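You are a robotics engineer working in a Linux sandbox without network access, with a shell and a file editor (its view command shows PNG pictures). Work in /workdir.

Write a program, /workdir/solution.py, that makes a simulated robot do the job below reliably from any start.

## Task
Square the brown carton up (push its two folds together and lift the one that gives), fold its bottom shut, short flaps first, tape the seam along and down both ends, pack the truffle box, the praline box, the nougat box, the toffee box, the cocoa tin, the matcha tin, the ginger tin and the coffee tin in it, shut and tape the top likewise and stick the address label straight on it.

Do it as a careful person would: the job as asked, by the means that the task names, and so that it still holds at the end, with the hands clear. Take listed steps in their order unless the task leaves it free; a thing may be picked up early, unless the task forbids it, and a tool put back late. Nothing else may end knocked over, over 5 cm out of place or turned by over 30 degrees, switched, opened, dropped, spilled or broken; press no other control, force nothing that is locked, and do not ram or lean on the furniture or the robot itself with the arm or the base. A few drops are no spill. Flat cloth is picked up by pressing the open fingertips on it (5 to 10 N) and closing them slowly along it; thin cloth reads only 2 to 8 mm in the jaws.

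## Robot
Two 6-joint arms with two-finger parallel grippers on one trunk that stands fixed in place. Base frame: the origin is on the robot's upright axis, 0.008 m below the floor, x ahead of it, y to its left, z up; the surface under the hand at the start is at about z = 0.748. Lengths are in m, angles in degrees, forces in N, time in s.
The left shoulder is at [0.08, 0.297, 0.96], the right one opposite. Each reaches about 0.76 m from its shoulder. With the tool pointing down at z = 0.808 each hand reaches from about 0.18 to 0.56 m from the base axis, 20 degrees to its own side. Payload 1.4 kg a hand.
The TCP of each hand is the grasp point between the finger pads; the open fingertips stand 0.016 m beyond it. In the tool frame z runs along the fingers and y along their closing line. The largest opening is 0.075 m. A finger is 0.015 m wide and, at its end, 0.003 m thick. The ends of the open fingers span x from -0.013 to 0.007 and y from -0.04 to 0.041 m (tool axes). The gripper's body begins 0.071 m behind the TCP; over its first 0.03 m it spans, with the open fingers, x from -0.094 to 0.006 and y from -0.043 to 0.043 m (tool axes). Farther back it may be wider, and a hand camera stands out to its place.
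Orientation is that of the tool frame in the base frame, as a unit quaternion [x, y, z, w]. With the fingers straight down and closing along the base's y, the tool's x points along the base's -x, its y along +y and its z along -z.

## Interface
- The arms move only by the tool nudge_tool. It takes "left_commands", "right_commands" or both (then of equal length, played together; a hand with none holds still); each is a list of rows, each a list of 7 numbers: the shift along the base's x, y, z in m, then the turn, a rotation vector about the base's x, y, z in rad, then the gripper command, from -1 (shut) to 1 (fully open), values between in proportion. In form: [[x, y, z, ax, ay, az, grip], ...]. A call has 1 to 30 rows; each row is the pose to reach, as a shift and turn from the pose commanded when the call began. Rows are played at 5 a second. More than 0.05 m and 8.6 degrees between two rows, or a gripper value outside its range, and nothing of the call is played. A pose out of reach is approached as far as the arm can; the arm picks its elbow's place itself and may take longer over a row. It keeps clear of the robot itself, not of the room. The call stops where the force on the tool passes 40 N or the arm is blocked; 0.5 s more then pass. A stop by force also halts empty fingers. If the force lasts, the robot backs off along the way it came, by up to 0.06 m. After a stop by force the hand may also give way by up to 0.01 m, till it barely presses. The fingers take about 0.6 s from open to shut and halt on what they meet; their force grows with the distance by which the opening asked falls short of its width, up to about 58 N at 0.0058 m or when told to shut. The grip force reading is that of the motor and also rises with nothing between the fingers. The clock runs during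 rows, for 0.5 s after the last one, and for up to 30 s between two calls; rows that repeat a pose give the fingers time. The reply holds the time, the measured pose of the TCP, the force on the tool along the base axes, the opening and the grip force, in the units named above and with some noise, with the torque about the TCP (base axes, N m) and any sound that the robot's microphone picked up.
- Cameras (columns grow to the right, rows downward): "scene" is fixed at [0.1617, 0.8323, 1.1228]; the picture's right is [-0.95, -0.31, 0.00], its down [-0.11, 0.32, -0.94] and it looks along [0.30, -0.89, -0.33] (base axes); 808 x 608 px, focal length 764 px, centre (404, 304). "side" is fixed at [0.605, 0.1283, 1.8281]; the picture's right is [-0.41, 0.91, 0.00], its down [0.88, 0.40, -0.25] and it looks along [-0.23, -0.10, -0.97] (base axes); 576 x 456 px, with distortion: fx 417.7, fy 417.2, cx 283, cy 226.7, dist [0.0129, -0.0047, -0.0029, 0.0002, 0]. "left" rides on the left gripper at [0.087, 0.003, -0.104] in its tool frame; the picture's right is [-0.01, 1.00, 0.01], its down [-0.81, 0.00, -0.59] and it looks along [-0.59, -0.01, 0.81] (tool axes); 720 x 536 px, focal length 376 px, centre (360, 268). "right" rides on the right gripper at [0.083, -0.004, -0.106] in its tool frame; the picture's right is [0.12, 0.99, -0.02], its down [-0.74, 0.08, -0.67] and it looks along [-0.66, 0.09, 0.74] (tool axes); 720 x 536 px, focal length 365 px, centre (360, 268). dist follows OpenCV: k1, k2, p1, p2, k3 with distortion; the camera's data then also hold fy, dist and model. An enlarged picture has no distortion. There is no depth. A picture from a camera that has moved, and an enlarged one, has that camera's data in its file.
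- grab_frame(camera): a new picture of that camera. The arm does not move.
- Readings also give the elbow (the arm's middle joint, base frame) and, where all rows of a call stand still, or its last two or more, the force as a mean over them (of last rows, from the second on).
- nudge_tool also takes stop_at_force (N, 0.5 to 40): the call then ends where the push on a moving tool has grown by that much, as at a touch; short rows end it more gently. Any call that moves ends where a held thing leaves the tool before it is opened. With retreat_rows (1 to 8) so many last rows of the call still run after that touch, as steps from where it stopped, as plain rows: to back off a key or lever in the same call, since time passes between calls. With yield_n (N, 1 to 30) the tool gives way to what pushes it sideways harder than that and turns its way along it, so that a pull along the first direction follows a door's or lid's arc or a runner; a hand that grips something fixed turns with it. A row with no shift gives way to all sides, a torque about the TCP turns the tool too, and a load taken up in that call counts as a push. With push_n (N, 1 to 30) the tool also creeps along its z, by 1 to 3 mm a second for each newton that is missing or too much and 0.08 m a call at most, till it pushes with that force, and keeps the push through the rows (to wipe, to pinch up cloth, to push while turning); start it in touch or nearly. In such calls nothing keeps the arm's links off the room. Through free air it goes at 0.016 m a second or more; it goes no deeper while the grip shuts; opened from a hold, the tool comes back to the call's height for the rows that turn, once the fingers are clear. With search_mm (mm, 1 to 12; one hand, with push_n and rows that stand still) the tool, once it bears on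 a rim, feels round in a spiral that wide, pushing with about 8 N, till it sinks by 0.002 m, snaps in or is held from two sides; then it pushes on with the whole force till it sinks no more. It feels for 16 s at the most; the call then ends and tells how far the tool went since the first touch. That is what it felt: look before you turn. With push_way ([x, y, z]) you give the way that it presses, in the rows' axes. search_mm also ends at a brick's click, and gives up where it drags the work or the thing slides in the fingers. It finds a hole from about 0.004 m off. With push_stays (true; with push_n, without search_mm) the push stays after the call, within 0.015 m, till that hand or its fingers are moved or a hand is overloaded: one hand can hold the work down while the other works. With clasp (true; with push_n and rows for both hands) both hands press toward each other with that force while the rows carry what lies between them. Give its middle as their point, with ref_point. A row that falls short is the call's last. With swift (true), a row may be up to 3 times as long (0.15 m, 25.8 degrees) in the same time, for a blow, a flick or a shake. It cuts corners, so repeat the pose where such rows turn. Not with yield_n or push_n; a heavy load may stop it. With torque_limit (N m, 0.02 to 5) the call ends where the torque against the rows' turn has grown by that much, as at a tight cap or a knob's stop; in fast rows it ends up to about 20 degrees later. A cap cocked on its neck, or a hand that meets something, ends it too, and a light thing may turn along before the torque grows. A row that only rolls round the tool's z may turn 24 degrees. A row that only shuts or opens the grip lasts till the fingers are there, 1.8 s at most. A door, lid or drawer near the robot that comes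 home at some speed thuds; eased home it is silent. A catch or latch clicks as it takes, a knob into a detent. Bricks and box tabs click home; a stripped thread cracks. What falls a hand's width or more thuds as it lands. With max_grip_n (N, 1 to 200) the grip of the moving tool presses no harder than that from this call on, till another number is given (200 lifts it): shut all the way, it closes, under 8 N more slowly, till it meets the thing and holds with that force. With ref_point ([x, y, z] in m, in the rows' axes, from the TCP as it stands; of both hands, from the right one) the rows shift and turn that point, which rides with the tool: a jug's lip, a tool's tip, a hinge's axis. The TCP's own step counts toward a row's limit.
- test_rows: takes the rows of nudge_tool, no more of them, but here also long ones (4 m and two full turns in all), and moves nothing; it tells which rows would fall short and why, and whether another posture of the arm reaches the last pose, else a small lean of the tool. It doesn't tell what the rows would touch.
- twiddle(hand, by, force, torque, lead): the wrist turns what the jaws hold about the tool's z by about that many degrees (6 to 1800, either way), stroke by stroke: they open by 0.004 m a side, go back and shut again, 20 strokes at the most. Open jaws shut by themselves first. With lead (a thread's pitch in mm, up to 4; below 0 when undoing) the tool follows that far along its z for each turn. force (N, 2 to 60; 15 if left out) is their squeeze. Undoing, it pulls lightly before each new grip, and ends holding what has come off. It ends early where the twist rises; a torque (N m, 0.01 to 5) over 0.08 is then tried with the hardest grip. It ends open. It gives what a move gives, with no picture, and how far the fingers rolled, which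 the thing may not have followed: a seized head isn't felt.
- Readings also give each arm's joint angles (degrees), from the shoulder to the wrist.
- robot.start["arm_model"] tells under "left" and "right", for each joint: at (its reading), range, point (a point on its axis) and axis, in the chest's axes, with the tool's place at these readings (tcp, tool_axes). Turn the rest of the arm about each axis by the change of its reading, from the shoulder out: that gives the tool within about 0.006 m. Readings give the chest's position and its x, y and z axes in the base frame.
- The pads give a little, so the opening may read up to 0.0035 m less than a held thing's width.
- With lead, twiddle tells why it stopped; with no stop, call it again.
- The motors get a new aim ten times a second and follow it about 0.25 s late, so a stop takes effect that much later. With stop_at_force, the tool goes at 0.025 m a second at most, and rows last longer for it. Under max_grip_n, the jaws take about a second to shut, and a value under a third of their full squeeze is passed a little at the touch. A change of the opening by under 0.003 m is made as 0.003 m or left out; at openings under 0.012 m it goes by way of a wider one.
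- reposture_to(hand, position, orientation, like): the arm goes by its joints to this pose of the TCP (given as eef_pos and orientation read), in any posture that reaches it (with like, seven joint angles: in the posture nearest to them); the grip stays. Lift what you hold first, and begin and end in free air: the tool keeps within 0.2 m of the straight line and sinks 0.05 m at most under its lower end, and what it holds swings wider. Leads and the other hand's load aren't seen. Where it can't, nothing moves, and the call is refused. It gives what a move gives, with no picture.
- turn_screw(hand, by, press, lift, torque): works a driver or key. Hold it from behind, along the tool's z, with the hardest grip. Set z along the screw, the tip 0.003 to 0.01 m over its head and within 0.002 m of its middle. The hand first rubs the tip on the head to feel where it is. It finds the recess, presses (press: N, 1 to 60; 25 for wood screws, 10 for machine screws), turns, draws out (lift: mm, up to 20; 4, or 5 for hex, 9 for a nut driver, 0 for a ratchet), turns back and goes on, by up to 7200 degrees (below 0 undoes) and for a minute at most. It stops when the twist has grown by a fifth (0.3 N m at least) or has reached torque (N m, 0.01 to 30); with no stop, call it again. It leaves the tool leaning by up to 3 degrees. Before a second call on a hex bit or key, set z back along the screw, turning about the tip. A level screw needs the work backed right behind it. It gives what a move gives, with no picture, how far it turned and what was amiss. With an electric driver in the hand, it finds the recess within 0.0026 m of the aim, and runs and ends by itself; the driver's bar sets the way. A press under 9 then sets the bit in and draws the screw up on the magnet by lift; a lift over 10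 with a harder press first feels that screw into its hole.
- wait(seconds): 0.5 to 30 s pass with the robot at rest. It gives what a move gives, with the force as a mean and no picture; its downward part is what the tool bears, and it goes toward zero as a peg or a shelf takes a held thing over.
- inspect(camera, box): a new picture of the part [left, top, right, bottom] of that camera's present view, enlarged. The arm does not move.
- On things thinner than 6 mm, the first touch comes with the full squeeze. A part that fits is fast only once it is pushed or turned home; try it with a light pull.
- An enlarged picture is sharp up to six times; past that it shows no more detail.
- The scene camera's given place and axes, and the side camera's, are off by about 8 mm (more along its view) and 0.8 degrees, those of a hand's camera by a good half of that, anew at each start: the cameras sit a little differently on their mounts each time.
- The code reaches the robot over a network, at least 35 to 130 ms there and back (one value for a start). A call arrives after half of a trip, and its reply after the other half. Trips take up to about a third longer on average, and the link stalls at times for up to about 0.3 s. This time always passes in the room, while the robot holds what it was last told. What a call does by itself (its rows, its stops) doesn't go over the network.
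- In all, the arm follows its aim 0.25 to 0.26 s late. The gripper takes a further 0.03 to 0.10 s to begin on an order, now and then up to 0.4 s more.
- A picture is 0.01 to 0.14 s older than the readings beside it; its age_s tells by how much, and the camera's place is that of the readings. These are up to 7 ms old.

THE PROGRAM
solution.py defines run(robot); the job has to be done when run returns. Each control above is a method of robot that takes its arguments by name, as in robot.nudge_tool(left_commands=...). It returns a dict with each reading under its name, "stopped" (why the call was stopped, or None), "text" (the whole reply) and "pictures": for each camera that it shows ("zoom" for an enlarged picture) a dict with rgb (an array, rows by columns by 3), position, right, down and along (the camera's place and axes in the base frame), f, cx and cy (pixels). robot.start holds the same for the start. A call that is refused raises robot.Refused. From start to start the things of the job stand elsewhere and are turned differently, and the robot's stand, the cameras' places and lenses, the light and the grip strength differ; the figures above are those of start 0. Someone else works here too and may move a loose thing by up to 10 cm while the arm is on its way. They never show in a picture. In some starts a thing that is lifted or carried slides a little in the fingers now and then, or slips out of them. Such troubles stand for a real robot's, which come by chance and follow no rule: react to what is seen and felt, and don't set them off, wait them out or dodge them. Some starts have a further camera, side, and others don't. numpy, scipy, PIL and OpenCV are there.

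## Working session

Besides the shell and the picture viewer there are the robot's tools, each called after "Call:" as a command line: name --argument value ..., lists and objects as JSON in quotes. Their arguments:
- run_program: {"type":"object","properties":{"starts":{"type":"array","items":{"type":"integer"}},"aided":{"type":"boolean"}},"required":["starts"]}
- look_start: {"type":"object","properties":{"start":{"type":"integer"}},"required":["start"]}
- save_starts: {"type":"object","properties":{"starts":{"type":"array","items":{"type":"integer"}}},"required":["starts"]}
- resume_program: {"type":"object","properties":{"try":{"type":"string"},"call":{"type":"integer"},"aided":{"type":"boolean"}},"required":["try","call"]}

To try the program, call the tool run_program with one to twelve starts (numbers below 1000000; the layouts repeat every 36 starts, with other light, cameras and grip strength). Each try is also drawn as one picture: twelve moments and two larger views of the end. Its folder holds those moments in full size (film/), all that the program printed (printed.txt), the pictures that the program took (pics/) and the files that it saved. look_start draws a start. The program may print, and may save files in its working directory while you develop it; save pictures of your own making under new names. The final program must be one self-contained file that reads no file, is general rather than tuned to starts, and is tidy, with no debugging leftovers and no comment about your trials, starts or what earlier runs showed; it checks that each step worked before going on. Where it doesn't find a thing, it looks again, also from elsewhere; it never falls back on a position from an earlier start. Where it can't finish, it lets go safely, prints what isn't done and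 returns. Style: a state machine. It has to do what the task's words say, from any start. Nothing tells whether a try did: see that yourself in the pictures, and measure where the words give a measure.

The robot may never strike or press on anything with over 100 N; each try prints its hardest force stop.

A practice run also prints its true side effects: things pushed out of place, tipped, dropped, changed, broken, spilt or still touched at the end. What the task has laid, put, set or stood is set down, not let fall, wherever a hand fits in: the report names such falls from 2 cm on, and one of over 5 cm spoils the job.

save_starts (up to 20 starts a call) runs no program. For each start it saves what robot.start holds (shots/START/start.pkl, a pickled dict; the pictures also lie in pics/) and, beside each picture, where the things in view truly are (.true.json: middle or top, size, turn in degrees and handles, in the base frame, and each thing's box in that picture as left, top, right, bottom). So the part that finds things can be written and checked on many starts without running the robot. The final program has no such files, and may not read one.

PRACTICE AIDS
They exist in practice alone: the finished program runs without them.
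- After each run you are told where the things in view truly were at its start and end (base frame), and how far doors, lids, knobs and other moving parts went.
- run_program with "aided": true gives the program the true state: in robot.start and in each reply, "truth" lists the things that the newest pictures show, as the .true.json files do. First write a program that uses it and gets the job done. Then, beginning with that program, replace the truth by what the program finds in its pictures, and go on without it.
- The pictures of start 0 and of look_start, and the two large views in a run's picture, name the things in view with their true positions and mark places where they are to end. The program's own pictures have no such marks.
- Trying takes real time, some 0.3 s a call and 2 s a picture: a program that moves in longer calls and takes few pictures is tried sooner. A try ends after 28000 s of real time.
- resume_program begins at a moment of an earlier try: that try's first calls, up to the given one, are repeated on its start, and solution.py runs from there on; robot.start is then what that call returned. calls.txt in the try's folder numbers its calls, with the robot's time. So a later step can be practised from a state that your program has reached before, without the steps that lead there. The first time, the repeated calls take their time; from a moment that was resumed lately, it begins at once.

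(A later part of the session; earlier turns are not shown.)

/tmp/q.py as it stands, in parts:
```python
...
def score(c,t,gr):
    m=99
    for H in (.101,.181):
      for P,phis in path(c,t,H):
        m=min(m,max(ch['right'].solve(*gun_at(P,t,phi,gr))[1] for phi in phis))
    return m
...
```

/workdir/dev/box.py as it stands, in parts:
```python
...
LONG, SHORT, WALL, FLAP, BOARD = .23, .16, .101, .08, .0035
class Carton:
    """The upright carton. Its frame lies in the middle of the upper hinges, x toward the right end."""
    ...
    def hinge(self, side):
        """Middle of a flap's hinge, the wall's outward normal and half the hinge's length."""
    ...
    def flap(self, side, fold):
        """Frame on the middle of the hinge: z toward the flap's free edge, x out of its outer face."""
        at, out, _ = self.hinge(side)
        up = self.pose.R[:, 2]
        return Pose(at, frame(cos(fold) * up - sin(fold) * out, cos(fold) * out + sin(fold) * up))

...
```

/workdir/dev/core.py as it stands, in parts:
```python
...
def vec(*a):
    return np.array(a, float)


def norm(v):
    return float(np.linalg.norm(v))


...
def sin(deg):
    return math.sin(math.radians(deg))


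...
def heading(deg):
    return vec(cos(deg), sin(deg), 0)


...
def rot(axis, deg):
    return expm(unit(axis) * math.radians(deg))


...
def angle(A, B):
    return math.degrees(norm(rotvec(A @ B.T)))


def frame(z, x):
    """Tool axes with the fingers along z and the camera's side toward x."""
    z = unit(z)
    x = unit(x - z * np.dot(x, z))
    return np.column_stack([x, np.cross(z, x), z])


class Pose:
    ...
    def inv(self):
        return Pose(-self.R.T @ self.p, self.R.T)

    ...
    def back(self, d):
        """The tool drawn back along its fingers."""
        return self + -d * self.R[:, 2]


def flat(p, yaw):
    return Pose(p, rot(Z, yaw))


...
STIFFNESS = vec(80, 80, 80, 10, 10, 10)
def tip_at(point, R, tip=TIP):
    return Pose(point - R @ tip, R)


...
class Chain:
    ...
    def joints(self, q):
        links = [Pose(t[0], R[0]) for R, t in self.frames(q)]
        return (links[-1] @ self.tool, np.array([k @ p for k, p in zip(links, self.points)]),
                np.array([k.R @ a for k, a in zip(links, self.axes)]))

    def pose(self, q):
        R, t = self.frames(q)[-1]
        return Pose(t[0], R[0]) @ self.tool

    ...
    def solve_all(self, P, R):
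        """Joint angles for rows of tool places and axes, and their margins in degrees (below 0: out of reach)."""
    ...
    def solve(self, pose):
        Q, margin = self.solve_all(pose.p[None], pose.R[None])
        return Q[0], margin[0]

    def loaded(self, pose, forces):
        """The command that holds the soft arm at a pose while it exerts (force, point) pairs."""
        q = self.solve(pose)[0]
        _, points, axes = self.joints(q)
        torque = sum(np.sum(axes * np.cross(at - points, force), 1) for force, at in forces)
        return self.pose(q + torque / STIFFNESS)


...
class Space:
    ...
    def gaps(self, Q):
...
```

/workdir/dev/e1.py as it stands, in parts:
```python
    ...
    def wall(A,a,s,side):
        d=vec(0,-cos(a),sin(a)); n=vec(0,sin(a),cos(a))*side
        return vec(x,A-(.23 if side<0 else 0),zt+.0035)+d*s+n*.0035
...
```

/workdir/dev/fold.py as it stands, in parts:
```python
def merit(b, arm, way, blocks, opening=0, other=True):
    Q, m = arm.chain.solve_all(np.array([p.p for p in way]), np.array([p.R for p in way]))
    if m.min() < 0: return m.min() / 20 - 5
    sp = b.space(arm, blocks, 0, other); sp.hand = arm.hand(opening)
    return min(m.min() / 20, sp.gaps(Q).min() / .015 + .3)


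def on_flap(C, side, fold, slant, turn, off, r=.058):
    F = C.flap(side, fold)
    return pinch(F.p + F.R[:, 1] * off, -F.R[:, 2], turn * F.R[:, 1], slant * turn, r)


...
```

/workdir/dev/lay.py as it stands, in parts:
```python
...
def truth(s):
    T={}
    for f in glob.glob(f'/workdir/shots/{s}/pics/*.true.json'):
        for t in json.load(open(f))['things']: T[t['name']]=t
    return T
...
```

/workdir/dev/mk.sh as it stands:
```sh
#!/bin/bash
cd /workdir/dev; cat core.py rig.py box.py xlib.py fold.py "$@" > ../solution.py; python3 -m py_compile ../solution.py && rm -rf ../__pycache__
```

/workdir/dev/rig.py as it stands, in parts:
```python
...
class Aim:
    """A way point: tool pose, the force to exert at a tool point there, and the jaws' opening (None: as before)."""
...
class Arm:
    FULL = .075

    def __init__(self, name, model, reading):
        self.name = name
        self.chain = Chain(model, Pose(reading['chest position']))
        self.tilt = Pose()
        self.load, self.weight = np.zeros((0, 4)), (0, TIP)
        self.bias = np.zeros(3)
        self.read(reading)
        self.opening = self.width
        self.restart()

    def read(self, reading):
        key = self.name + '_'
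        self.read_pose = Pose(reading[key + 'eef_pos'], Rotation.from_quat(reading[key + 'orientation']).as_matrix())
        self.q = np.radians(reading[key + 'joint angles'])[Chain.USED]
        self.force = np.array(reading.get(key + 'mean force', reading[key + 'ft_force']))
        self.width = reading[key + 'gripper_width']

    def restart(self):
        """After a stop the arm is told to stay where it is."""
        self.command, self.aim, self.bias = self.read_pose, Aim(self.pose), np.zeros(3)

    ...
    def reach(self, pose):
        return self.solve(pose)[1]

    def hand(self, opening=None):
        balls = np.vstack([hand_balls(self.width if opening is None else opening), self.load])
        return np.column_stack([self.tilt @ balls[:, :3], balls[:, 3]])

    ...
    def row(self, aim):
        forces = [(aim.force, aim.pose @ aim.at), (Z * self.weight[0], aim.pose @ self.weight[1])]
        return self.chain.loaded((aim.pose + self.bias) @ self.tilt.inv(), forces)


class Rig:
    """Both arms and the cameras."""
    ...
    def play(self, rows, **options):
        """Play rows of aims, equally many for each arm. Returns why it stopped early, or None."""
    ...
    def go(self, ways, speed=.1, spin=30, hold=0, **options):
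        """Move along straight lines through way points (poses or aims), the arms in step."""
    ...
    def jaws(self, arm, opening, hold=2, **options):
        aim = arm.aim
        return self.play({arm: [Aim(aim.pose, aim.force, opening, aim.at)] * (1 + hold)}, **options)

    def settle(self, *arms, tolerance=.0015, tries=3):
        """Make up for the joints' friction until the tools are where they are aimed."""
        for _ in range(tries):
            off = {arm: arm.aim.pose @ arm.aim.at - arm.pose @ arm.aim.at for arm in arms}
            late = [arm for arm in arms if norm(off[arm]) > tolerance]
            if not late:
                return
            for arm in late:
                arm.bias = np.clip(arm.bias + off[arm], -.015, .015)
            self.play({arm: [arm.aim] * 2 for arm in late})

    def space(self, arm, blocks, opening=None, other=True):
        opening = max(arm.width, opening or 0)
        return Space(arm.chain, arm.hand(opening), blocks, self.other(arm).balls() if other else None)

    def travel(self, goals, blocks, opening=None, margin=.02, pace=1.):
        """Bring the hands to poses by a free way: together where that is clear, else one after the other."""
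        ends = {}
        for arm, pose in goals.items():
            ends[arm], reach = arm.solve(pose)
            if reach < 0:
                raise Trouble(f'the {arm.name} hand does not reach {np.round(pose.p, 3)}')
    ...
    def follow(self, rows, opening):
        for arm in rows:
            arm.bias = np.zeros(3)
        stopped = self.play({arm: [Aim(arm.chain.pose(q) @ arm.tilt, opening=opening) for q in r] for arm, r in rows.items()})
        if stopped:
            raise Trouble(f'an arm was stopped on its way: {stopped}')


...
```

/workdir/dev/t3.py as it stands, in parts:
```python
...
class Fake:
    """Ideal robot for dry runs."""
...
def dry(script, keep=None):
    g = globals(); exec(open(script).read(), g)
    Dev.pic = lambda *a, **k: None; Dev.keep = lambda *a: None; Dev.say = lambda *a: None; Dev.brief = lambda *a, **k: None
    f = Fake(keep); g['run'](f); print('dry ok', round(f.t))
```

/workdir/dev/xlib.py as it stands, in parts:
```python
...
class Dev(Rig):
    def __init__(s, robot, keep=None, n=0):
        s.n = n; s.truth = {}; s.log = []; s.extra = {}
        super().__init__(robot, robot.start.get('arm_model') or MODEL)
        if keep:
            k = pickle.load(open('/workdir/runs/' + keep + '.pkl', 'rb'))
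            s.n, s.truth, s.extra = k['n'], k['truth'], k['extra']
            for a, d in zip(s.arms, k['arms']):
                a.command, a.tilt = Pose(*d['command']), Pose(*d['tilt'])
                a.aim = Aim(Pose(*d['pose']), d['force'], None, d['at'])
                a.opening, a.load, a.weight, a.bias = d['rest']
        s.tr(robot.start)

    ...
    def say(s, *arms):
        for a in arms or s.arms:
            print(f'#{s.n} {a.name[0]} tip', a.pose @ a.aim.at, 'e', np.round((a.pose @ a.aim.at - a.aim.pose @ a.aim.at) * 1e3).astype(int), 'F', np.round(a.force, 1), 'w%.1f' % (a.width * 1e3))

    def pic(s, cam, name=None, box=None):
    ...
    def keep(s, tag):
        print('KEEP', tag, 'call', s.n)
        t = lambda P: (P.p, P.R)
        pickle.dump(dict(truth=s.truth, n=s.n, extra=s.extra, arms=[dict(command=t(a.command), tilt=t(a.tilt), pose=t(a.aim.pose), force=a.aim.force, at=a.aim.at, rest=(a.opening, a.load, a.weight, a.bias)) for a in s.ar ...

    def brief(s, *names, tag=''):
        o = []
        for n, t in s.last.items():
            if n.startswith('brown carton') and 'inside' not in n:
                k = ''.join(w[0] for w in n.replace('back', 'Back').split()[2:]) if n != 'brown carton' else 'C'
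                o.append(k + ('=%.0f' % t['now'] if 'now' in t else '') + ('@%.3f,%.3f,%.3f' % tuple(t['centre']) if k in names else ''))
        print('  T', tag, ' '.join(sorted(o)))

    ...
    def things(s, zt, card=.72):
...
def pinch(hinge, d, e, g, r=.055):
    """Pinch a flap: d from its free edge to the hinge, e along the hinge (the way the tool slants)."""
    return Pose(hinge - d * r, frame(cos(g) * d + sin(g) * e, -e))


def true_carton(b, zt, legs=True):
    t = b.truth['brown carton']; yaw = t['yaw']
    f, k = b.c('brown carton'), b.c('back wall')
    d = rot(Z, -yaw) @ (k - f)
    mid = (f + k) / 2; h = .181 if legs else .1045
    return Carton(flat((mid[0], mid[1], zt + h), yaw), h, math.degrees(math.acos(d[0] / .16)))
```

View /workdir/start0/pics/000_scene.png

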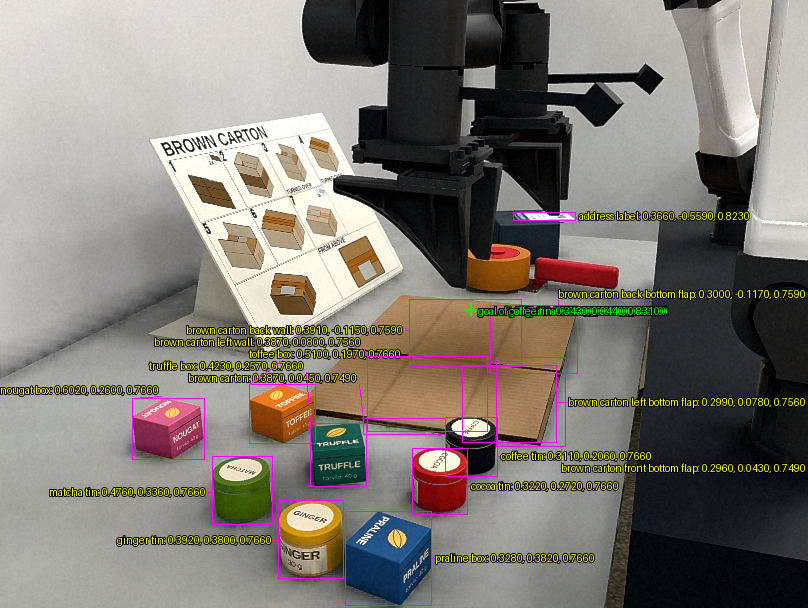

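View /workdir/start0/pics/000_side.png

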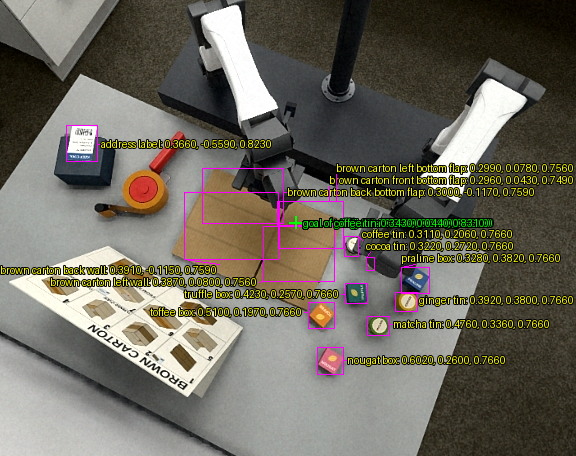

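```bash
cd /workdir/dev; python3 - <<'E'
import re
s=open('core.py').read()
s=s.replace('''    def loaded(self, pose, forces):
        """The command that holds the soft arm at a pose while it exerts (force, point) pairs."""''','''    def loaded(self, pose, forces, bias=0):
        """The command that holds the soft arm at a pose while it exerts (force, point) pairs."""''')
s=s.replace("return self.pose(q + torque / STIFFNESS)","return self.pose(np.clip(q + torque / STIFFNESS + bias, *(self.limits + (.02, -.02)).T))")
open('core.py','w').write(s)
s=open('rig.py').read()
s=s.replace("self.bias = np.zeros(3)\n        self.read","self.read").replace("Aim(self.pose), np.zeros(3)","Aim(self.pose), np.zeros(6)").replace("arm.bias = np.zeros(3)","arm.bias = np.zeros(6)")
s=s.replace("return self.chain.loaded((aim.pose + self.bias) @ self.tilt.inv(), forces)",'''return self.chain.loaded(aim.pose @ self.tilt.inv(), forces, self.bias)

    def lag(self):
        """How far the tool's working point is from its aim."""
        return self.aim.pose @ self.aim.at - self.pose @ self.aim.at

    def correct(self, gain=1):
        """Add to the joints' commands what they fell short by."""
        self.bias = np.clip(self.bias + gain * (self.solve(self.aim.pose)[0] - self.solve(self.pose)[0]), -self.MOST, self.MOST)''')
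s=s.replace("    FULL = .075\n","    FULL = .075\n    MOST = np.radians([5, 5, 5, 14, 14, 8])\n")
a=s.index("    def settle"); b=s.index("    def space")
s=s[:a]+'''    def settle(self, *arms, tolerance=.0015, tries=3):
        """Make up for friction and load until the tools are where they are aimed."""
        for _ in range(tries):
            late = [arm for arm in arms if norm(arm.lag()) > tolerance]
            if not late:
                return
            for arm in late:
                arm.correct()
            self.play({arm: [arm.aim] * 2 for arm in late})

    def creep(self, ways, speed=.06, **options):
        """Follow way points one call at a time, each made up for how far the soft arms fell short of the last."""
        for i in range(max(map(len, ways.values()))):
            for arm in ways:
                arm.correct(.9)
            stopped = self.go({arm: way[min(i, len(way) - 1)] for arm, way in ways.items()}, speed, hold=1, **options)
            if stopped:
                return stopped
        return None

'''+s[b:]
open('rig.py','w').write(s)
s=open('xlib.py').read()
s=s.replace("a.opening, a.load, a.weight, a.bias = d['rest']","a.opening, a.load, a.weight, a.bias = d['rest']\n                if len(a.bias) == 3: a.bias = np.zeros(6)")
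open('xlib.py','w').write(s)
E
cat >> fold.py <<'E'


def crease_way(C, side, cam, lv, lu, off, deep=.03):
    """One finger folds the flap in, the other ends outside the wall."""
    at, out, half = C.hinge(side); along = np.cross(Z, out)
    R = rot(out, lv) @ rot(along, lu) @ frame(-Z, cam * along)
    s = -np.sign(R[:, 1] @ out)
    corner = max((-.013, .007), key=lambda x: -R[2, 0] * x)
    way = []
    for a, rho in [(-22, .058), (-8, .058)] + [(a, .058) for a in range(5, 96, 10)] + [(108, .058), (122, deep / sin(32))]:
        K = vec(corner, s * (.0375 + .0023 * (a < 90)), .016)
        way.append(Aim(tip_at(C.flap(side, a) @ vec(BOARD, 0, rho) + along * off, R, K), opening=.075, at=K))
    return way


def best(options, score):
    scored = sorted(((score(*o), o) for o in options), key=lambda k: -k[0])
    print('best', [(round(float(s), 2), o) for s, o in scored[:4]])
    return scored[0][1]
E
cat > e10.py <<'E'

from itertools import product
def run(robot):
    b=Dev(robot,'023_start0/stood'); L,R=b.arms; zt=.748
    C=true_carton(b,zt); B=b.things(zt)
    u,v=C.pose.R[:,0],C.pose.R[:,1]; back=C.hinge('back')[0]+vec(.002,.002,.002)
    def P(cor): return pinch(back-C.pose.R@heading(cor)*SHORT+u*.055,-Z,u,38,.06)
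    b.travel({R:P(70).back(.045)},B+C.blocks(),opening=.05)
    b.go({R:P(70)},speed=.06); b.jaws(R,0)
    def sweep(a0,a1): b.go({R:[P(a) for a in np.linspace(a0,a1,9)[1:]]},speed=.08,hold=2)
    sweep(70,150); sweep(150,90)
    b.jaws(R,.04); b.go({R:P(90)+Z*.06},hold=1)
    b.pic('side','a'); b.brief('C',tag='free')
    b.keep('held')
    C=true_carton(b,zt); print(C.pose.p,C.corner)
    blocks=B+C.blocks(['right'])
    o=best(product((1,-1),range(-40,41,10),(-20,-10,0,10),(.02,.035,.05)),lambda *o: merit(b,R,[a.pose for a in crease_way(C,'right',*o)],blocks,.075))
    way=crease_way(C,'right',*o)
    b.travel({R:way[0].pose},B+C.blocks(),opening=.075)
    for i in range(1,len(way),3):
        b.creep({R:way[i:i+3],L:[L.aim]}); b.say(); b.pic('side',f'b{i}'); b.brief('C',tag=i)
    b.keep('down')
E
./q <<'E'
from t3 import *
dry('e10.py','023_start0/stood')
E
```

```text
[ 0.4095 -0.044   0.929 ] 70.75426399160054
best [(-0.51, (-1, 40, 10, 0.02)), (-0.55, (-1, 40, 10, 0.035)), (-0.61, (-1, 30, 10, 0.035)), (-0.69, (-1, 30, -10, 0.02))]
dry ok 36
```

```bash
cd /workdir/dev; ./q <<'E'
from t3 import *
from itertools import product
f=Fake('023_start0/stood'); b=Dev(f,'023_start0/stood'); L,R=b.arms; zt=.748
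for c,yaw in (((.4295,-.0635),-42),((.38,-.0),-42),((.38,-.03),-70),((.36,0),-90),((.45,0),-90),((.48,0),-60)):
  C=Carton(flat((*c,zt+.181),yaw),.181,90)
  res=[]
  for o in product((1,-1),range(-50,51,10),(-30,-20,-10,0,10),(-.04,-.02,0,.02,.035,.05)):
    way=[a.pose for a in crease_way(C,'right',*o)]
    Q,m=R.chain.solve_all(np.array([p.p for p in way]), np.array([p.R for p in way]))
    sp=b.space(R,C.blocks(['right']),0,False); sp.hand=R.hand(.075); sp.slack*=0
    g=sp.gaps(Q)
    res.append((min(m.min()/20,g[:-2].min()/.015+.3),o,int(m.min()),int(m.argmin()),(g[[0,5,9,11,12,13]]*1e3).astype(int)))
  res.sort(key=lambda k:-k[0]); print(c,yaw)
  for r in res[:3]: print('  ',round(r[0],2),*r[1:])
E
```

```text
(0.4295, -0.0635) -42
   1.78 (-1, 30, -20, 0) 39 1 [51 50 32 22 10  2]
   1.67 (-1, 20, -30, -0.02) 33 2 [43 42 26 20 18  7]
   1.49 (-1, 30, -30, 0) 46 2 [49 48 29 17  5  0]
(0.38, -0.0) -42
   1.78 (-1, 30, -20, 0) 40 2 [51 50 32 22 10  2]
   1.49 (-1, 30, -30, 0) 43 3 [49 48 29 17  5  0]
   1.49 (-1, 20, -30, -0.02) 29 3 [43 42 26 20 18  7]
(0.38, -0.03) -70
   1.71 (-1, 30, -20, 0) 34 4 [51 50 32 22 10  2]
   1.47 (-1, 30, -10, 0) 37 3 [52 50 32 17 10  2]
   1.4 (-1, 30, -30, 0) 27 5 [49 48 29 17  5  0]
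(0.36, 0) -90
   1.33 (-1, 30, -10, 0) 26 4 [52 50 32 17 10  2]
   1.15 (-1, 30, 0, 0) 36 3 [54 50 28 12  6  0]
   1.15 (-1, 20, 0, -0.02) 25 3 [46 41 28 12 13  7]
(0.45, 0) -90
   1.33 (-1, 30, -10, 0) 26 4 [52 50 32 17 10  2]
   1.15 (-1, 30, 0, 0) 35 3 [54 50 28 12  6  0]
   1.11 (-1, 20, 0, -0.02) 22 3 [46 41 28 12 13  7]
(0.48, 0) -60
   1.28 (-1, 30, -30, 0) 25 3 [49 48 29 17  5  0]
   1.26 (-1, 30, -20, 0) 25 2 [51 50 32 22 10  2]
   1.02 (-1, 30, -10, 0) 20 1 [52 50 32 17 10  2]
```

```bash
cd /workdir/dev; sed -i 's/(.02,.035,.05)),lambda/(.02,.03)),lambda/; s/range(-40,41,10),(-20,-10,0,10)/range(20,51,10),(-30,-20,-10,0,10)/' e10.py; sed -i 's/C=true_carton(b,zt); print(C.pose.p,C.corner)/C=true_carton(b,zt); print(C.pose.p,C.corner)\n    if C.corner<80: C=Carton(Pose(back-v*.08,C.pose.R),.181)/' e10.py; ./q <<'E'
from t3 import *
dry('e10.py','023_start0/stood')
E
./mk.sh e10.py
```

```text
[ 0.4095 -0.044   0.929 ] 70.75426399160054
best [(-0.29, (-1, 30, -10, 0.02)), (-0.29, (-1, 30, -20, 0.02)), (-0.3, (-1, 40, 10, 0.03)), (-0.37, (-1, 30, -30, 0.02))]
dry ok 36
```

Call:
resume_program --try "023_start0" --call 88 --aided true

```text
start 0: the program ran to its end; ended at 165 s after 27 calls; force stops 0; side effects: order carton back bottom is still touched; order carton right bottom is still touched; picture: runs/037_start0/film.png
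truly, at the start (base frame, m): brown carton middle [0.387, 0.045, 0.749], turned -89.0 degrees; truffle box middle [0.423, 0.257, 0.766], turned -152.0 degrees; brown carton inside top [0.343, 0.044, 0.831], turned -89.0 degrees; praline box middle [0.328, 0.382, 0.766], turned 79.0 degrees; nougat box middle [0.602, 0.26, 0.766], turned 83.0 degrees; toffee box middle [0.51, 0.197, 0.766], turned -107.0 degrees; cocoa tin middle [0.322, 0.272, 0.766], turned 84.0 degrees; matcha tin middle [0.476, 0.336, 0.766], turned -6.0 degrees; ginger tin middle [0.392, 0.38, 0.766], turned 173.0 degrees; coffee tin middle [0.311, 0.206, 0.766], turned 79.0 degrees; address label middle [0.366, -0.559, 0.823], turned -68.0 degrees; brown carton back bottom flap middle [0.3, -0.117, 0.759], turned to 0.0 degrees (shut 90.0, open 0.0); brown carton front bottom flap middle [0.296, 0.043, 0.749], turned to 0.0 degrees (shut 90.0, open 0.0); brown carton left bottom flap middle [0.299, 0.078, 0.756], turned to 0.0 degrees (shut 90.0, open 0.0); brown carton back wall middle [0.391, -0.115, 0.759], turned to 178.0 degrees (shut 90.0, open 0.0); brown carton left wall middle [0.387, 0.08, 0.756], turned to 2.0 degrees (shut 90.0, open 0.0)
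truly, at the end (base frame, m): brown carton middle [0.334, 0.039, 0.881], turned -40.0 degrees; truffle box middle [0.423, 0.257, 0.766], turned -152.0 degrees; brown carton inside top [0.387, 0.103, 0.923], turned -40.0 degrees; praline box middle [0.328, 0.382, 0.766], turned 79.0 degrees; nougat box middle [0.602, 0.26, 0.766], turned 83.0 degrees; toffee box middle [0.51, 0.197, 0.766], turned -107.0 degrees; cocoa tin middle [0.322, 0.272, 0.766], turned 84.0 degrees; matcha tin middle [0.476, 0.336, 0.766], turned -6.0 degrees; ginger tin middle [0.392, 0.38, 0.766], turned 173.0 degrees; coffee tin middle [0.311, 0.206, 0.766], turned 79.0 degrees; address label middle [0.366, -0.559, 0.823], turned -68.0 degrees; brown carton back bottom flap middle [0.493, 0.009, 0.97], turned to 3.0 degrees (shut 90.0, open 0.0); brown carton right wall middle [0.502, -0.051, 0.88], turned to 27.7 degrees (shut 90.0, open 0.0); brown carton right bottom flap middle [0.503, -0.05, 0.968], turned to -1.2 degrees (shut 90.0, open 0.0); brown carton back wall middle [0.493, 0.009, 0.879], turned to 152.3 degrees (shut 90.0, open 0.0); brown carton right top flap middle [0.5, -0.055, 0.793], turned to -1.5 degrees (shut 90.0, open 0.0)
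truly, parts that move: brown carton back bottom flap turns from 90 (shut) to 0 (open) degrees: 0 at the start, -0.6 to 3.1 on the way, 3 at the end; brown carton front bottom flap turns from 90 (shut) to 0 (open) degrees: 0 at the start, 0 to 2.5 on the way, 0.9 at the end; brown carton left bottom flap turns from 90 (shut) to 0 (open) degrees: 0 at the start, -0.5 to 0 on the way, -0.5 at the end; brown carton back wall turns from 90 (shut) to 0 (open) degrees: 178 at the start, 45 to 178 on the way, 152.3 at the end; brown carton left wall turns from 90 (shut) to 0 (open) degrees: 2 at the start, 2 to 2 on the way, 2 at the end; brown carton right bottom flap turns from 90 (shut) to 0 (open) degrees: -0 at the start, -1.2 to 1.6 on the way, -1.2 at the end; brown carton right wall turns from 90 (shut) to 0 (open) degrees: 70.3 at the start, 27.7 to 87.7 on the way, 27.7 at the end; brown carton right top flap turns from 90 (shut) to 0 (open) degrees: -1.2 at the start, -1.5 to -1.2 on the way, -1.5 at the end
  T free Bbf=-0 Bw=92 C@0.374,-0.119,0.881 fbf=1 lbf=-0 rbf=-0
KEEP held call 96
[ 0.43   -0.0595  0.929 ] 87.68732674727714
best [(-0.3, (-1, 40, 10, 0.03)), (-0.32, (-1, 30, -10, 0.02)), (-0.36, (-1, 40, 0, 0.02)), (-0.37, (-1, 50, 10, 0.03))]
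#100 l tip [0.4962 0.0088 0.9822] e [ 1 -1  7] F [-0.8 -1.2  4.9] w2.9
#100 r tip [ 0.5302 -0.1079  0.9794] e [ 1 -3 -3] F [ 4.2 -0.7  0.6] w74.5
  T 1 Bbf=2 Bw=102 C@0.358,-0.096,0.883 fbf=1 lbf=-0 rbf=1 rw=78
#104 l tip [0.4976 0.0083 0.981 ] e [ 2 -2  5] F [-1.7 -0.1  5.8] w2.9
#104 r tip [ 0.5108 -0.0882  0.9734] e [ 1 -2  4] F [ 3.7 -0.9  2.2] w74.5
  T 4 Bbf=2 Bw=129 C@0.329,-0.026,0.882 fbf=1 rbf=1 rw=51
#108 l tip [0.4999 0.0095 0.9799] e [ 5 -1  4] F [-3.6  1.7  6. ] w2.9
#108 r tip [ 0.4927 -0.0742  0.9432] e [-5  1 -1] F [ 2.8 -2.   0.5] w74.5
  T 7 Bbf=3 Bw=143 C@0.329,0.013,0.882 fbf=1 rbf=-0 rw=37
#112 l tip [0.4996 0.0099 0.9795] e [4 0 4] F [1.2 1.1 7. ] w2.9
#112 r tip [ 0.4976 -0.0711  0.918 ] e [1 3 7] F [ 4.6 -0.4  3.5] w74.5
  T 10 Bbf=3 Bw=151 C@0.333,0.034,0.882 rbf=-1 rtf=-1 rw=29
#114 l tip [0.4995 0.0099 0.979 ] e [4 0 3] F [ 0.5 -0.2  7. ] w2.9
#114 r tip [ 0.4984 -0.0756  0.9042] e [-3  3  6] F [-1.7 -1.7  5.7] w74.5
  T 13 Bbf=3 Bw=152 C@0.334,0.039,0.881 rbf=-1 rtf=-2 rw=28
KEEP down call 115
```

```bash
cd /workdir/dev
cat >> xlib.py <<'E'


def wrench(a, about):
    """Force and moment that the arm exerts, from its joints' lag."""
    q = a.chain.solve(a.read_pose)[0]; tau = (a.chain.solve(a.command)[0] - q) * STIFFNESS
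    _, P, A = a.chain.joints(q)
    J = np.hstack([np.cross(A, about - P), A])
    return np.linalg.solve(J, tau)
E
cat > e11.py <<'E'

def run(robot):
    b=Dev(robot,'037_start0/held'); L,R=b.arms; zt=.748
    C=true_carton(b,zt); B=b.things(zt)
    b.jaws(L,.04); b.go({L:L.aim.pose+Z*.06}); b.go({L:L.aim.pose+vec(-.05,.15,0)})
    b.pic('side','a'); b.brief('C',tag='free'); C=true_carton(b,zt)
    at,out,_=C.hinge('right'); ax=np.cross(out,Z)
    P=lambda a: on_flap(C,'right',a,28,1,0,.068)
    A=(3,6,10,15,20,30,40,50,46,40,30,20)
    up=Z*.06
    b.travel({R:P(0)+up},B+C.blocks(),opening=.05); b.go({R:P(-3)+up}); b.go({R:P(0)+up}); b.settle(R)
    free=[]
    for a in A:
        b.creep({R:[P(a)+up]*2}); free.append(wrench(R,at+up))
    b.go({R:P(0)+up}); b.go({R:P(0)},speed=.06); b.settle(R); b.jaws(R,0)
    for a,f in zip(A,free):
        b.creep({R:[P(a)]*2}); w=wrench(R,at)
        b.pic('side',f'p{b.n}')
        print(a,'flap',b.truth['brown carton right bottom flap']['now'],'F',np.round(w[:3]-f[:3],1),'T %.2f free %.2f'%((w[3:]-f[3:])@ax,f[3:]@ax), 'err %.1f'%angle(R.pose.R,R.aim.pose.R)); b.brief('C')
    b.keep('p')
E
./mk.sh e11.py
```

```text
(no output)
```

Call:
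resume_program --try "037_start0" --call 96 --aided true

```text
start 0: the program crashed; ended at 150 s after 4 calls; force stops 0; side effects: none; picture: runs/038_start0/film.png
truly, at the start (base frame, m): brown carton middle [0.387, 0.045, 0.749], turned -89.0 degrees; truffle box middle [0.423, 0.257, 0.766], turned -152.0 degrees; brown carton inside top [0.343, 0.044, 0.831], turned -89.0 degrees; praline box middle [0.328, 0.382, 0.766], turned 79.0 degrees; nougat box middle [0.602, 0.26, 0.766], turned 83.0 degrees; toffee box middle [0.51, 0.197, 0.766], turned -107.0 degrees; cocoa tin middle [0.322, 0.272, 0.766], turned 84.0 degrees; matcha tin middle [0.476, 0.336, 0.766], turned -6.0 degrees; ginger tin middle [0.392, 0.38, 0.766], turned 173.0 degrees; coffee tin middle [0.311, 0.206, 0.766], turned 79.0 degrees; address label middle [0.366, -0.559, 0.823], turned -68.0 degrees; brown carton back bottom flap middle [0.3, -0.117, 0.759], turned to 0.0 degrees (shut 90.0, open 0.0); brown carton front bottom flap middle [0.296, 0.043, 0.749], turned to 0.0 degrees (shut 90.0, open 0.0); brown carton left bottom flap middle [0.299, 0.078, 0.756], turned to 0.0 degrees (shut 90.0, open 0.0); brown carton back wall middle [0.391, -0.115, 0.759], turned to 178.0 degrees (shut 90.0, open 0.0); brown carton left wall middle [0.387, 0.08, 0.756], turned to 2.0 degrees (shut 90.0, open 0.0)
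truly, at the end (base frame, m): brown carton middle [0.373, -0.12, 0.879], turned -41.0 degrees; truffle box middle [0.423, 0.257, 0.766], turned -152.0 degrees; brown carton inside top [0.426, -0.059, 0.924], turned -41.0 degrees; praline box middle [0.328, 0.382, 0.766], turned 79.0 degrees; nougat box middle [0.602, 0.26, 0.766], turned 83.0 degrees; toffee box middle [0.51, 0.197, 0.766], turned -107.0 degrees; cocoa tin middle [0.322, 0.272, 0.766], turned 84.0 degrees; matcha tin middle [0.476, 0.336, 0.766], turned -6.0 degrees; ginger tin middle [0.392, 0.38, 0.766], turned 173.0 degrees; coffee tin middle [0.311, 0.206, 0.766], turned 79.0 degrees; address label middle [0.366, -0.559, 0.823], turned -68.0 degrees; brown carton front bottom flap middle [0.373, -0.12, 0.971], turned to 0.9 degrees (shut 90.0, open 0.0); brown carton right bottom flap middle [0.517, -0.138, 0.967], turned to -0.1 degrees (shut 90.0, open 0.0); brown carton back bottom flap middle [0.485, -0.001, 0.971], turned to -0.2 degrees (shut 90.0, open 0.0); brown carton left bottom flap middle [0.341, 0.016, 0.967], turned to -0.5 degrees (shut 90.0, open 0.0); brown carton right wall middle [0.517, -0.138, 0.879], turned to 87.5 degrees (shut 90.0, open 0.0)
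truly, parts that move: brown carton back bottom flap turns from 90 (shut) to 0 (open) degrees: 0 at the start, -0.4 to 3.1 on the way, -0.2 at the end; brown carton front bottom flap turns from 90 (shut) to 0 (open) degrees: 0 at the start, 0 to 2.5 on the way, 0.9 at the end; brown carton left bottom flap turns from 90 (shut) to 0 (open) degrees: 0 at the start, -0.5 to 0 on the way, -0.5 at the end; brown carton back wall turns from 90 (shut) to 0 (open) degrees: 178 at the start, 45 to 178 on the way, 92.5 at the end; brown carton left wall turns from 90 (shut) to 0 (open) degrees: 2 at the start, 2 to 2 on the way, 2 at the end; brown carton right bottom flap turns from 90 (shut) to 0 (open) degrees: -0 at the start, -0.1 to -0 on the way, -0.1 at the end; brown carton right wall turns from 90 (shut) to 0 (open) degrees: 70.3 at the start, 70.3 to 87.5 on the way, 87.5 at the end
  T free Bbf=-0 C@0.373,-0.120,0.879 fbf=1 lbf=-0 rbf=-0 rw=88
Traceback (most recent call last):
  File "solution.py", line 740, in run
    b.travel({R:P(0)+up},B+C.blocks(),opening=.05); b.go({R:P(-3)+up}); b.go({R:P(0)+up}); b.settle(R)
    ~~~~~~~~^^^^^^^^^^^^^^^^^^^^^^^^^^^^^^^^^^^^^^
  File "solution.py", line 462, in travel
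    raise Trouble(f'the {arm.name} hand does not reach {np.round(pose.p, 3)}')
<run_path>.Trouble: the right hand does not reach [ 0.516 -0.136  1.054]
```

```bash
cd /workdir/dev; python3 - <<'E'
s=open('e11.py').read()
s=s.replace("up=Z*.06","up=out*.07+Z*.0").replace("b.go({R:P(0)+up}); b.go({R:P(0)},speed=.06)","b.go({R:P(0)+up}); b.go({R:P(0)+Z*.036+up*.2}); b.go({R:P(0)+Z*.036}); b.go({R:P(0)},speed=.06)")
s=s.replace("A=(3,6,10,15,20,30,40,50,46,40,30,20)","A=(3,6,10,15,20,30,40,48,44,38,30,20)").replace("b.travel({R:P(0)+up},B+C.blocks(),opening=.05)","b.travel({R:P(0)+up+Z*.02},B+C.blocks(),opening=.03)")
s=s.replace("up=out*.07+Z*.0","up=out*.06+Z*.02").replace("b.go({R:P(0)+Z*.036+up*.2}); ","b.go({R:P(0)+Z*.036+out*.03}); ").replace("P(0)+up+Z*.02","P(0)+up")
open('e11.py','w').write(s)
E
./q <<'E'
from t3 import *
f=Fake('037_start0/held'); b=Dev(f,'037_start0/held'); L,R=b.arms; zt=.748
C=true_carton(b,zt); at,out,_=C.hinge('right')
for sl in (28,35,40):
  P=lambda a: on_flap(C,'right',a,sl,1,0,.068)
  print(sl,[int(R.reach(P(a)+up)) for up in (0*Z,Z*.036,out*.06+Z*.02,Z*.05) for a in (0,20,48)])
  sp=b.space(R,C.blocks(['right']),0,False); sp.hand=R.hand(0); sp.slack*=0
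  print((sp.gaps(np.array([R.solve(P(a)+up)[0] for up in (0*Z,Z*.036,out*.06+Z*.02,Z*.05) for a in (0,20,48)]))*1e3).astype(int))
E
```

```text
28 [24, 43, 51, 13, 34, 51, -4, 36, 57, 5, 31, 51]
[52 46 16 62 60 41 74 60 31 66 64 50]
35 [37, 54, 56, 27, 46, 56, 19, 47, 62, 23, 42, 56]
[48 38 12 62 60 31 75 53 21 66 64 41]
40 [45, 61, 59, 36, 53, 59, 33, 55, 64, 33, 50, 59]
[43 31 12 61 59 24 69 47 14 66 64 34]
```

```bash
cd /workdir/dev; sed -i 's/a,28,1,0,.068/a,35,1,0,.068/; s/up=out\*.06+Z\*.02/up=Z*.04/; s/b.go({R:P(0)+Z\*.036+out\*.03}); b.go({R:P(0)+Z\*.036}); //' e11.py; ./q <<'E'
from t3 import *
Dev.settle=lambda *a:None
dry('e11.py','037_start0/held')
E
./mk.sh e11.py
```

```text
3 flap -0.1 F [0. 0. 0.] T -0.00 free 0.00 err 0.0
6 flap -0.1 F [0. 0. 0.] T -0.00 free 0.00 err 0.0
10 flap -0.1 F [0. 0. 0.] T -0.00 free 0.00 err 0.0
15 flap -0.1 F [0. 0. 0.] T -0.00 free 0.00 err 0.0
20 flap -0.1 F [0. 0. 0.] T -0.00 free 0.00 err 0.0
30 flap -0.1 F [-0. -0. -0.] T 0.00 free 0.00 err 0.0
40 flap -0.1 F [0. 0. 0.] T -0.00 free 0.00 err 0.0
48 flap -0.1 F [0. 0. 0.] T -0.00 free 0.00 err 0.0
44 flap -0.1 F [0. 0. 0.] T -0.00 free 0.00 err 0.0
38 flap -0.1 F [0. 0. 0.] T -0.00 free 0.00 err 0.0
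30 flap -0.1 F [0. 0. 0.] T -0.00 free 0.00 err 0.0
20 flap -0.1 F [0. 0. 0.] T -0.00 free 0.00 err 0.0
dry ok 69
```

Call:
resume_program --try "037_start0" --call 96 --aided true

```text
start 0: the program ran to its end; ended at 217 s after 73 calls; force stops 0; side effects: order carton right bottom is still touched; picture: runs/039_start0/film.png
truly, at the start (base frame, m): brown carton middle [0.387, 0.045, 0.749], turned -89.0 degrees; truffle box middle [0.423, 0.257, 0.766], turned -152.0 degrees; brown carton inside top [0.343, 0.044, 0.831], turned -89.0 degrees; praline box middle [0.328, 0.382, 0.766], turned 79.0 degrees; nougat box middle [0.602, 0.26, 0.766], turned 83.0 degrees; toffee box middle [0.51, 0.197, 0.766], turned -107.0 degrees; cocoa tin middle [0.322, 0.272, 0.766], turned 84.0 degrees; matcha tin middle [0.476, 0.336, 0.766], turned -6.0 degrees; ginger tin middle [0.392, 0.38, 0.766], turned 173.0 degrees; coffee tin middle [0.311, 0.206, 0.766], turned 79.0 degrees; address label middle [0.366, -0.559, 0.823], turned -68.0 degrees; brown carton back bottom flap middle [0.3, -0.117, 0.759], turned to 0.0 degrees (shut 90.0, open 0.0); brown carton front bottom flap middle [0.296, 0.043, 0.749], turned to 0.0 degrees (shut 90.0, open 0.0); brown carton left bottom flap middle [0.299, 0.078, 0.756], turned to 0.0 degrees (shut 90.0, open 0.0); brown carton back wall middle [0.391, -0.115, 0.759], turned to 178.0 degrees (shut 90.0, open 0.0); brown carton left wall middle [0.387, 0.08, 0.756], turned to 2.0 degrees (shut 90.0, open 0.0)
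truly, at the end (base frame, m): brown carton middle [0.372, -0.122, 0.88], turned -40.0 degrees; truffle box middle [0.423, 0.257, 0.766], turned -152.0 degrees; brown carton inside top [0.425, -0.059, 0.924], turned -40.0 degrees; praline box middle [0.328, 0.382, 0.766], turned 79.0 degrees; nougat box middle [0.602, 0.26, 0.766], turned 83.0 degrees; toffee box middle [0.51, 0.197, 0.766], turned -107.0 degrees; cocoa tin middle [0.322, 0.272, 0.766], turned 84.0 degrees; matcha tin middle [0.476, 0.336, 0.766], turned -6.0 degrees; ginger tin middle [0.392, 0.38, 0.766], turned 173.0 degrees; coffee tin middle [0.311, 0.206, 0.766], turned 79.0 degrees; address label middle [0.366, -0.559, 0.823], turned -68.0 degrees; brown carton right bottom flap middle [0.505, -0.127, 0.965], turned to 20.4 degrees (shut 90.0, open 0.0); brown carton right wall middle [0.516, -0.136, 0.88], turned to 88.2 degrees (shut 90.0, open 0.0); brown carton back bottom flap middle [0.482, 0.0, 0.971], turned to -0.2 degrees (shut 90.0, open 0.0); brown carton front bottom flap middle [0.372, -0.121, 0.971], turned to 0.9 degrees (shut 90.0, open 0.0); brown carton back wall middle [0.481, 0.0, 0.879], turned to 91.8 degrees (shut 90.0, open 0.0)
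truly, parts that move: brown carton back bottom flap turns from 90 (shut) to 0 (open) degrees: 0 at the start, -0.4 to 0 on the way, -0.2 at the end; brown carton front bottom flap turns from 90 (shut) to 0 (open) degrees: 0 at the start, 0 to 0.9 on the way, 0.9 at the end; brown carton left bottom flap turns from 90 (shut) to 0 (open) degrees: 0 at the start, -0.5 to 0 on the way, -0.5 at the end; brown carton back wall turns from 90 (shut) to 0 (open) degrees: 178 at the start, 91.3 to 178 on the way, 91.8 at the end; brown carton left wall turns from 90 (shut) to 0 (open) degrees: 2 at the start, 2 to 2 on the way, 2 at the end; brown carton right bottom flap turns from 90 (shut) to 0 (open) degrees: -0.1 at the start, -0.1 to 48.6 on the way, 20.4 at the end; brown carton right wall turns from 90 (shut) to 0 (open) degrees: 87.5 at the start, 87.4 to 88.7 on the way, 88.2 at the end; brown carton right top flap turns from 90 (shut) to 0 (open) degrees: 1.4 at the start, 1.4 to 1.4 on the way, 1.4 at the end
  T free Bbf=-0 C@0.373,-0.120,0.879 fbf=1 lbf=-0 rbf=-0 rw=88
3 flap 2.5 F [6.7 1.3 5.6] T -1.15 free 3.29 err 0.5
  T  Bbf=-0 Bw=92 C@0.370,-0.121,0.880 fbf=1 rbf=2 rw=88
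6 flap 5.8 F [8.5 3.6 8. ] T -1.30 free 3.68 err 0.2
  T  Bbf=-0 Bw=92 C@0.372,-0.121,0.879 fbf=1 rbf=6 rw=88
10 flap 9.6 F [-9.1 -3.2 -3.8] T 1.61 free 1.23 err 0.3
  T  Bbf=-0 Bw=93 C@0.372,-0.121,0.880 fbf=1 rbf=10 rw=87
15 flap 14.3 F [7.4 3.3 4.6] T -1.09 free 2.94 err 0.3
  T  Bbf=-0 Bw=92 C@0.371,-0.121,0.880 fbf=1 rbf=14 rw=88
20 flap 20.0 F [-0.3  0.3  1. ] T 0.13 free 2.17 err 0.6
  T  Bbf=-0 Bw=92 C@0.373,-0.121,0.879 fbf=1 rbf=20 rw=88
30 flap 29.8 F [7.  5.  5.2] T -1.14 free 2.70 err 0.5
  T  Bbf=-0 Bw=92 C@0.372,-0.121,0.880 fbf=1 rbf=30 rtf=1 rw=88
40 flap 40.7 F [ 0.5  0.5 -0.1] T 0.02 free 1.15 err 0.7
  T  Bbf=-0 Bw=92 C@0.374,-0.122,0.880 fbf=1 rbf=41 rtf=1 rw=88
48 flap 48.6 F [3.7 4.5 0.1] T -0.11 free 2.20 err 0.4
  T  Bbf=-0 Bw=91 C@0.374,-0.122,0.882 fbf=1 rbf=49 rtf=1 rw=89
44 flap 45.2 F [-1.3 -0.4 -3.1] T 0.48 free 0.09 err 0.6
  T  Bbf=-0 Bw=92 C@0.374,-0.121,0.881 fbf=1 rbf=45 rtf=1 rw=88
38 flap 38.3 F [3.3 2.8 2.4] T -1.03 free 0.94 err 0.4
  T  Bbf=-0 Bw=92 C@0.372,-0.121,0.880 fbf=1 rbf=38 rtf=1 rw=88
30 flap 30.4 F [-0.4 -0.4 -1.3] T -0.06 free 0.79 err 0.1
  T  Bbf=-0 Bw=92 C@0.372,-0.121,0.880 fbf=1 rbf=30 rtf=1 rw=88
20 flap 20.4 F [3.9 1.4 1.3] T -0.90 free 1.11 err 0.4
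  T  Bbf=-0 Bw=92 C@0.372,-0.122,0.880 fbf=1 rbf=20 rw=88
KEEP p call 169
```

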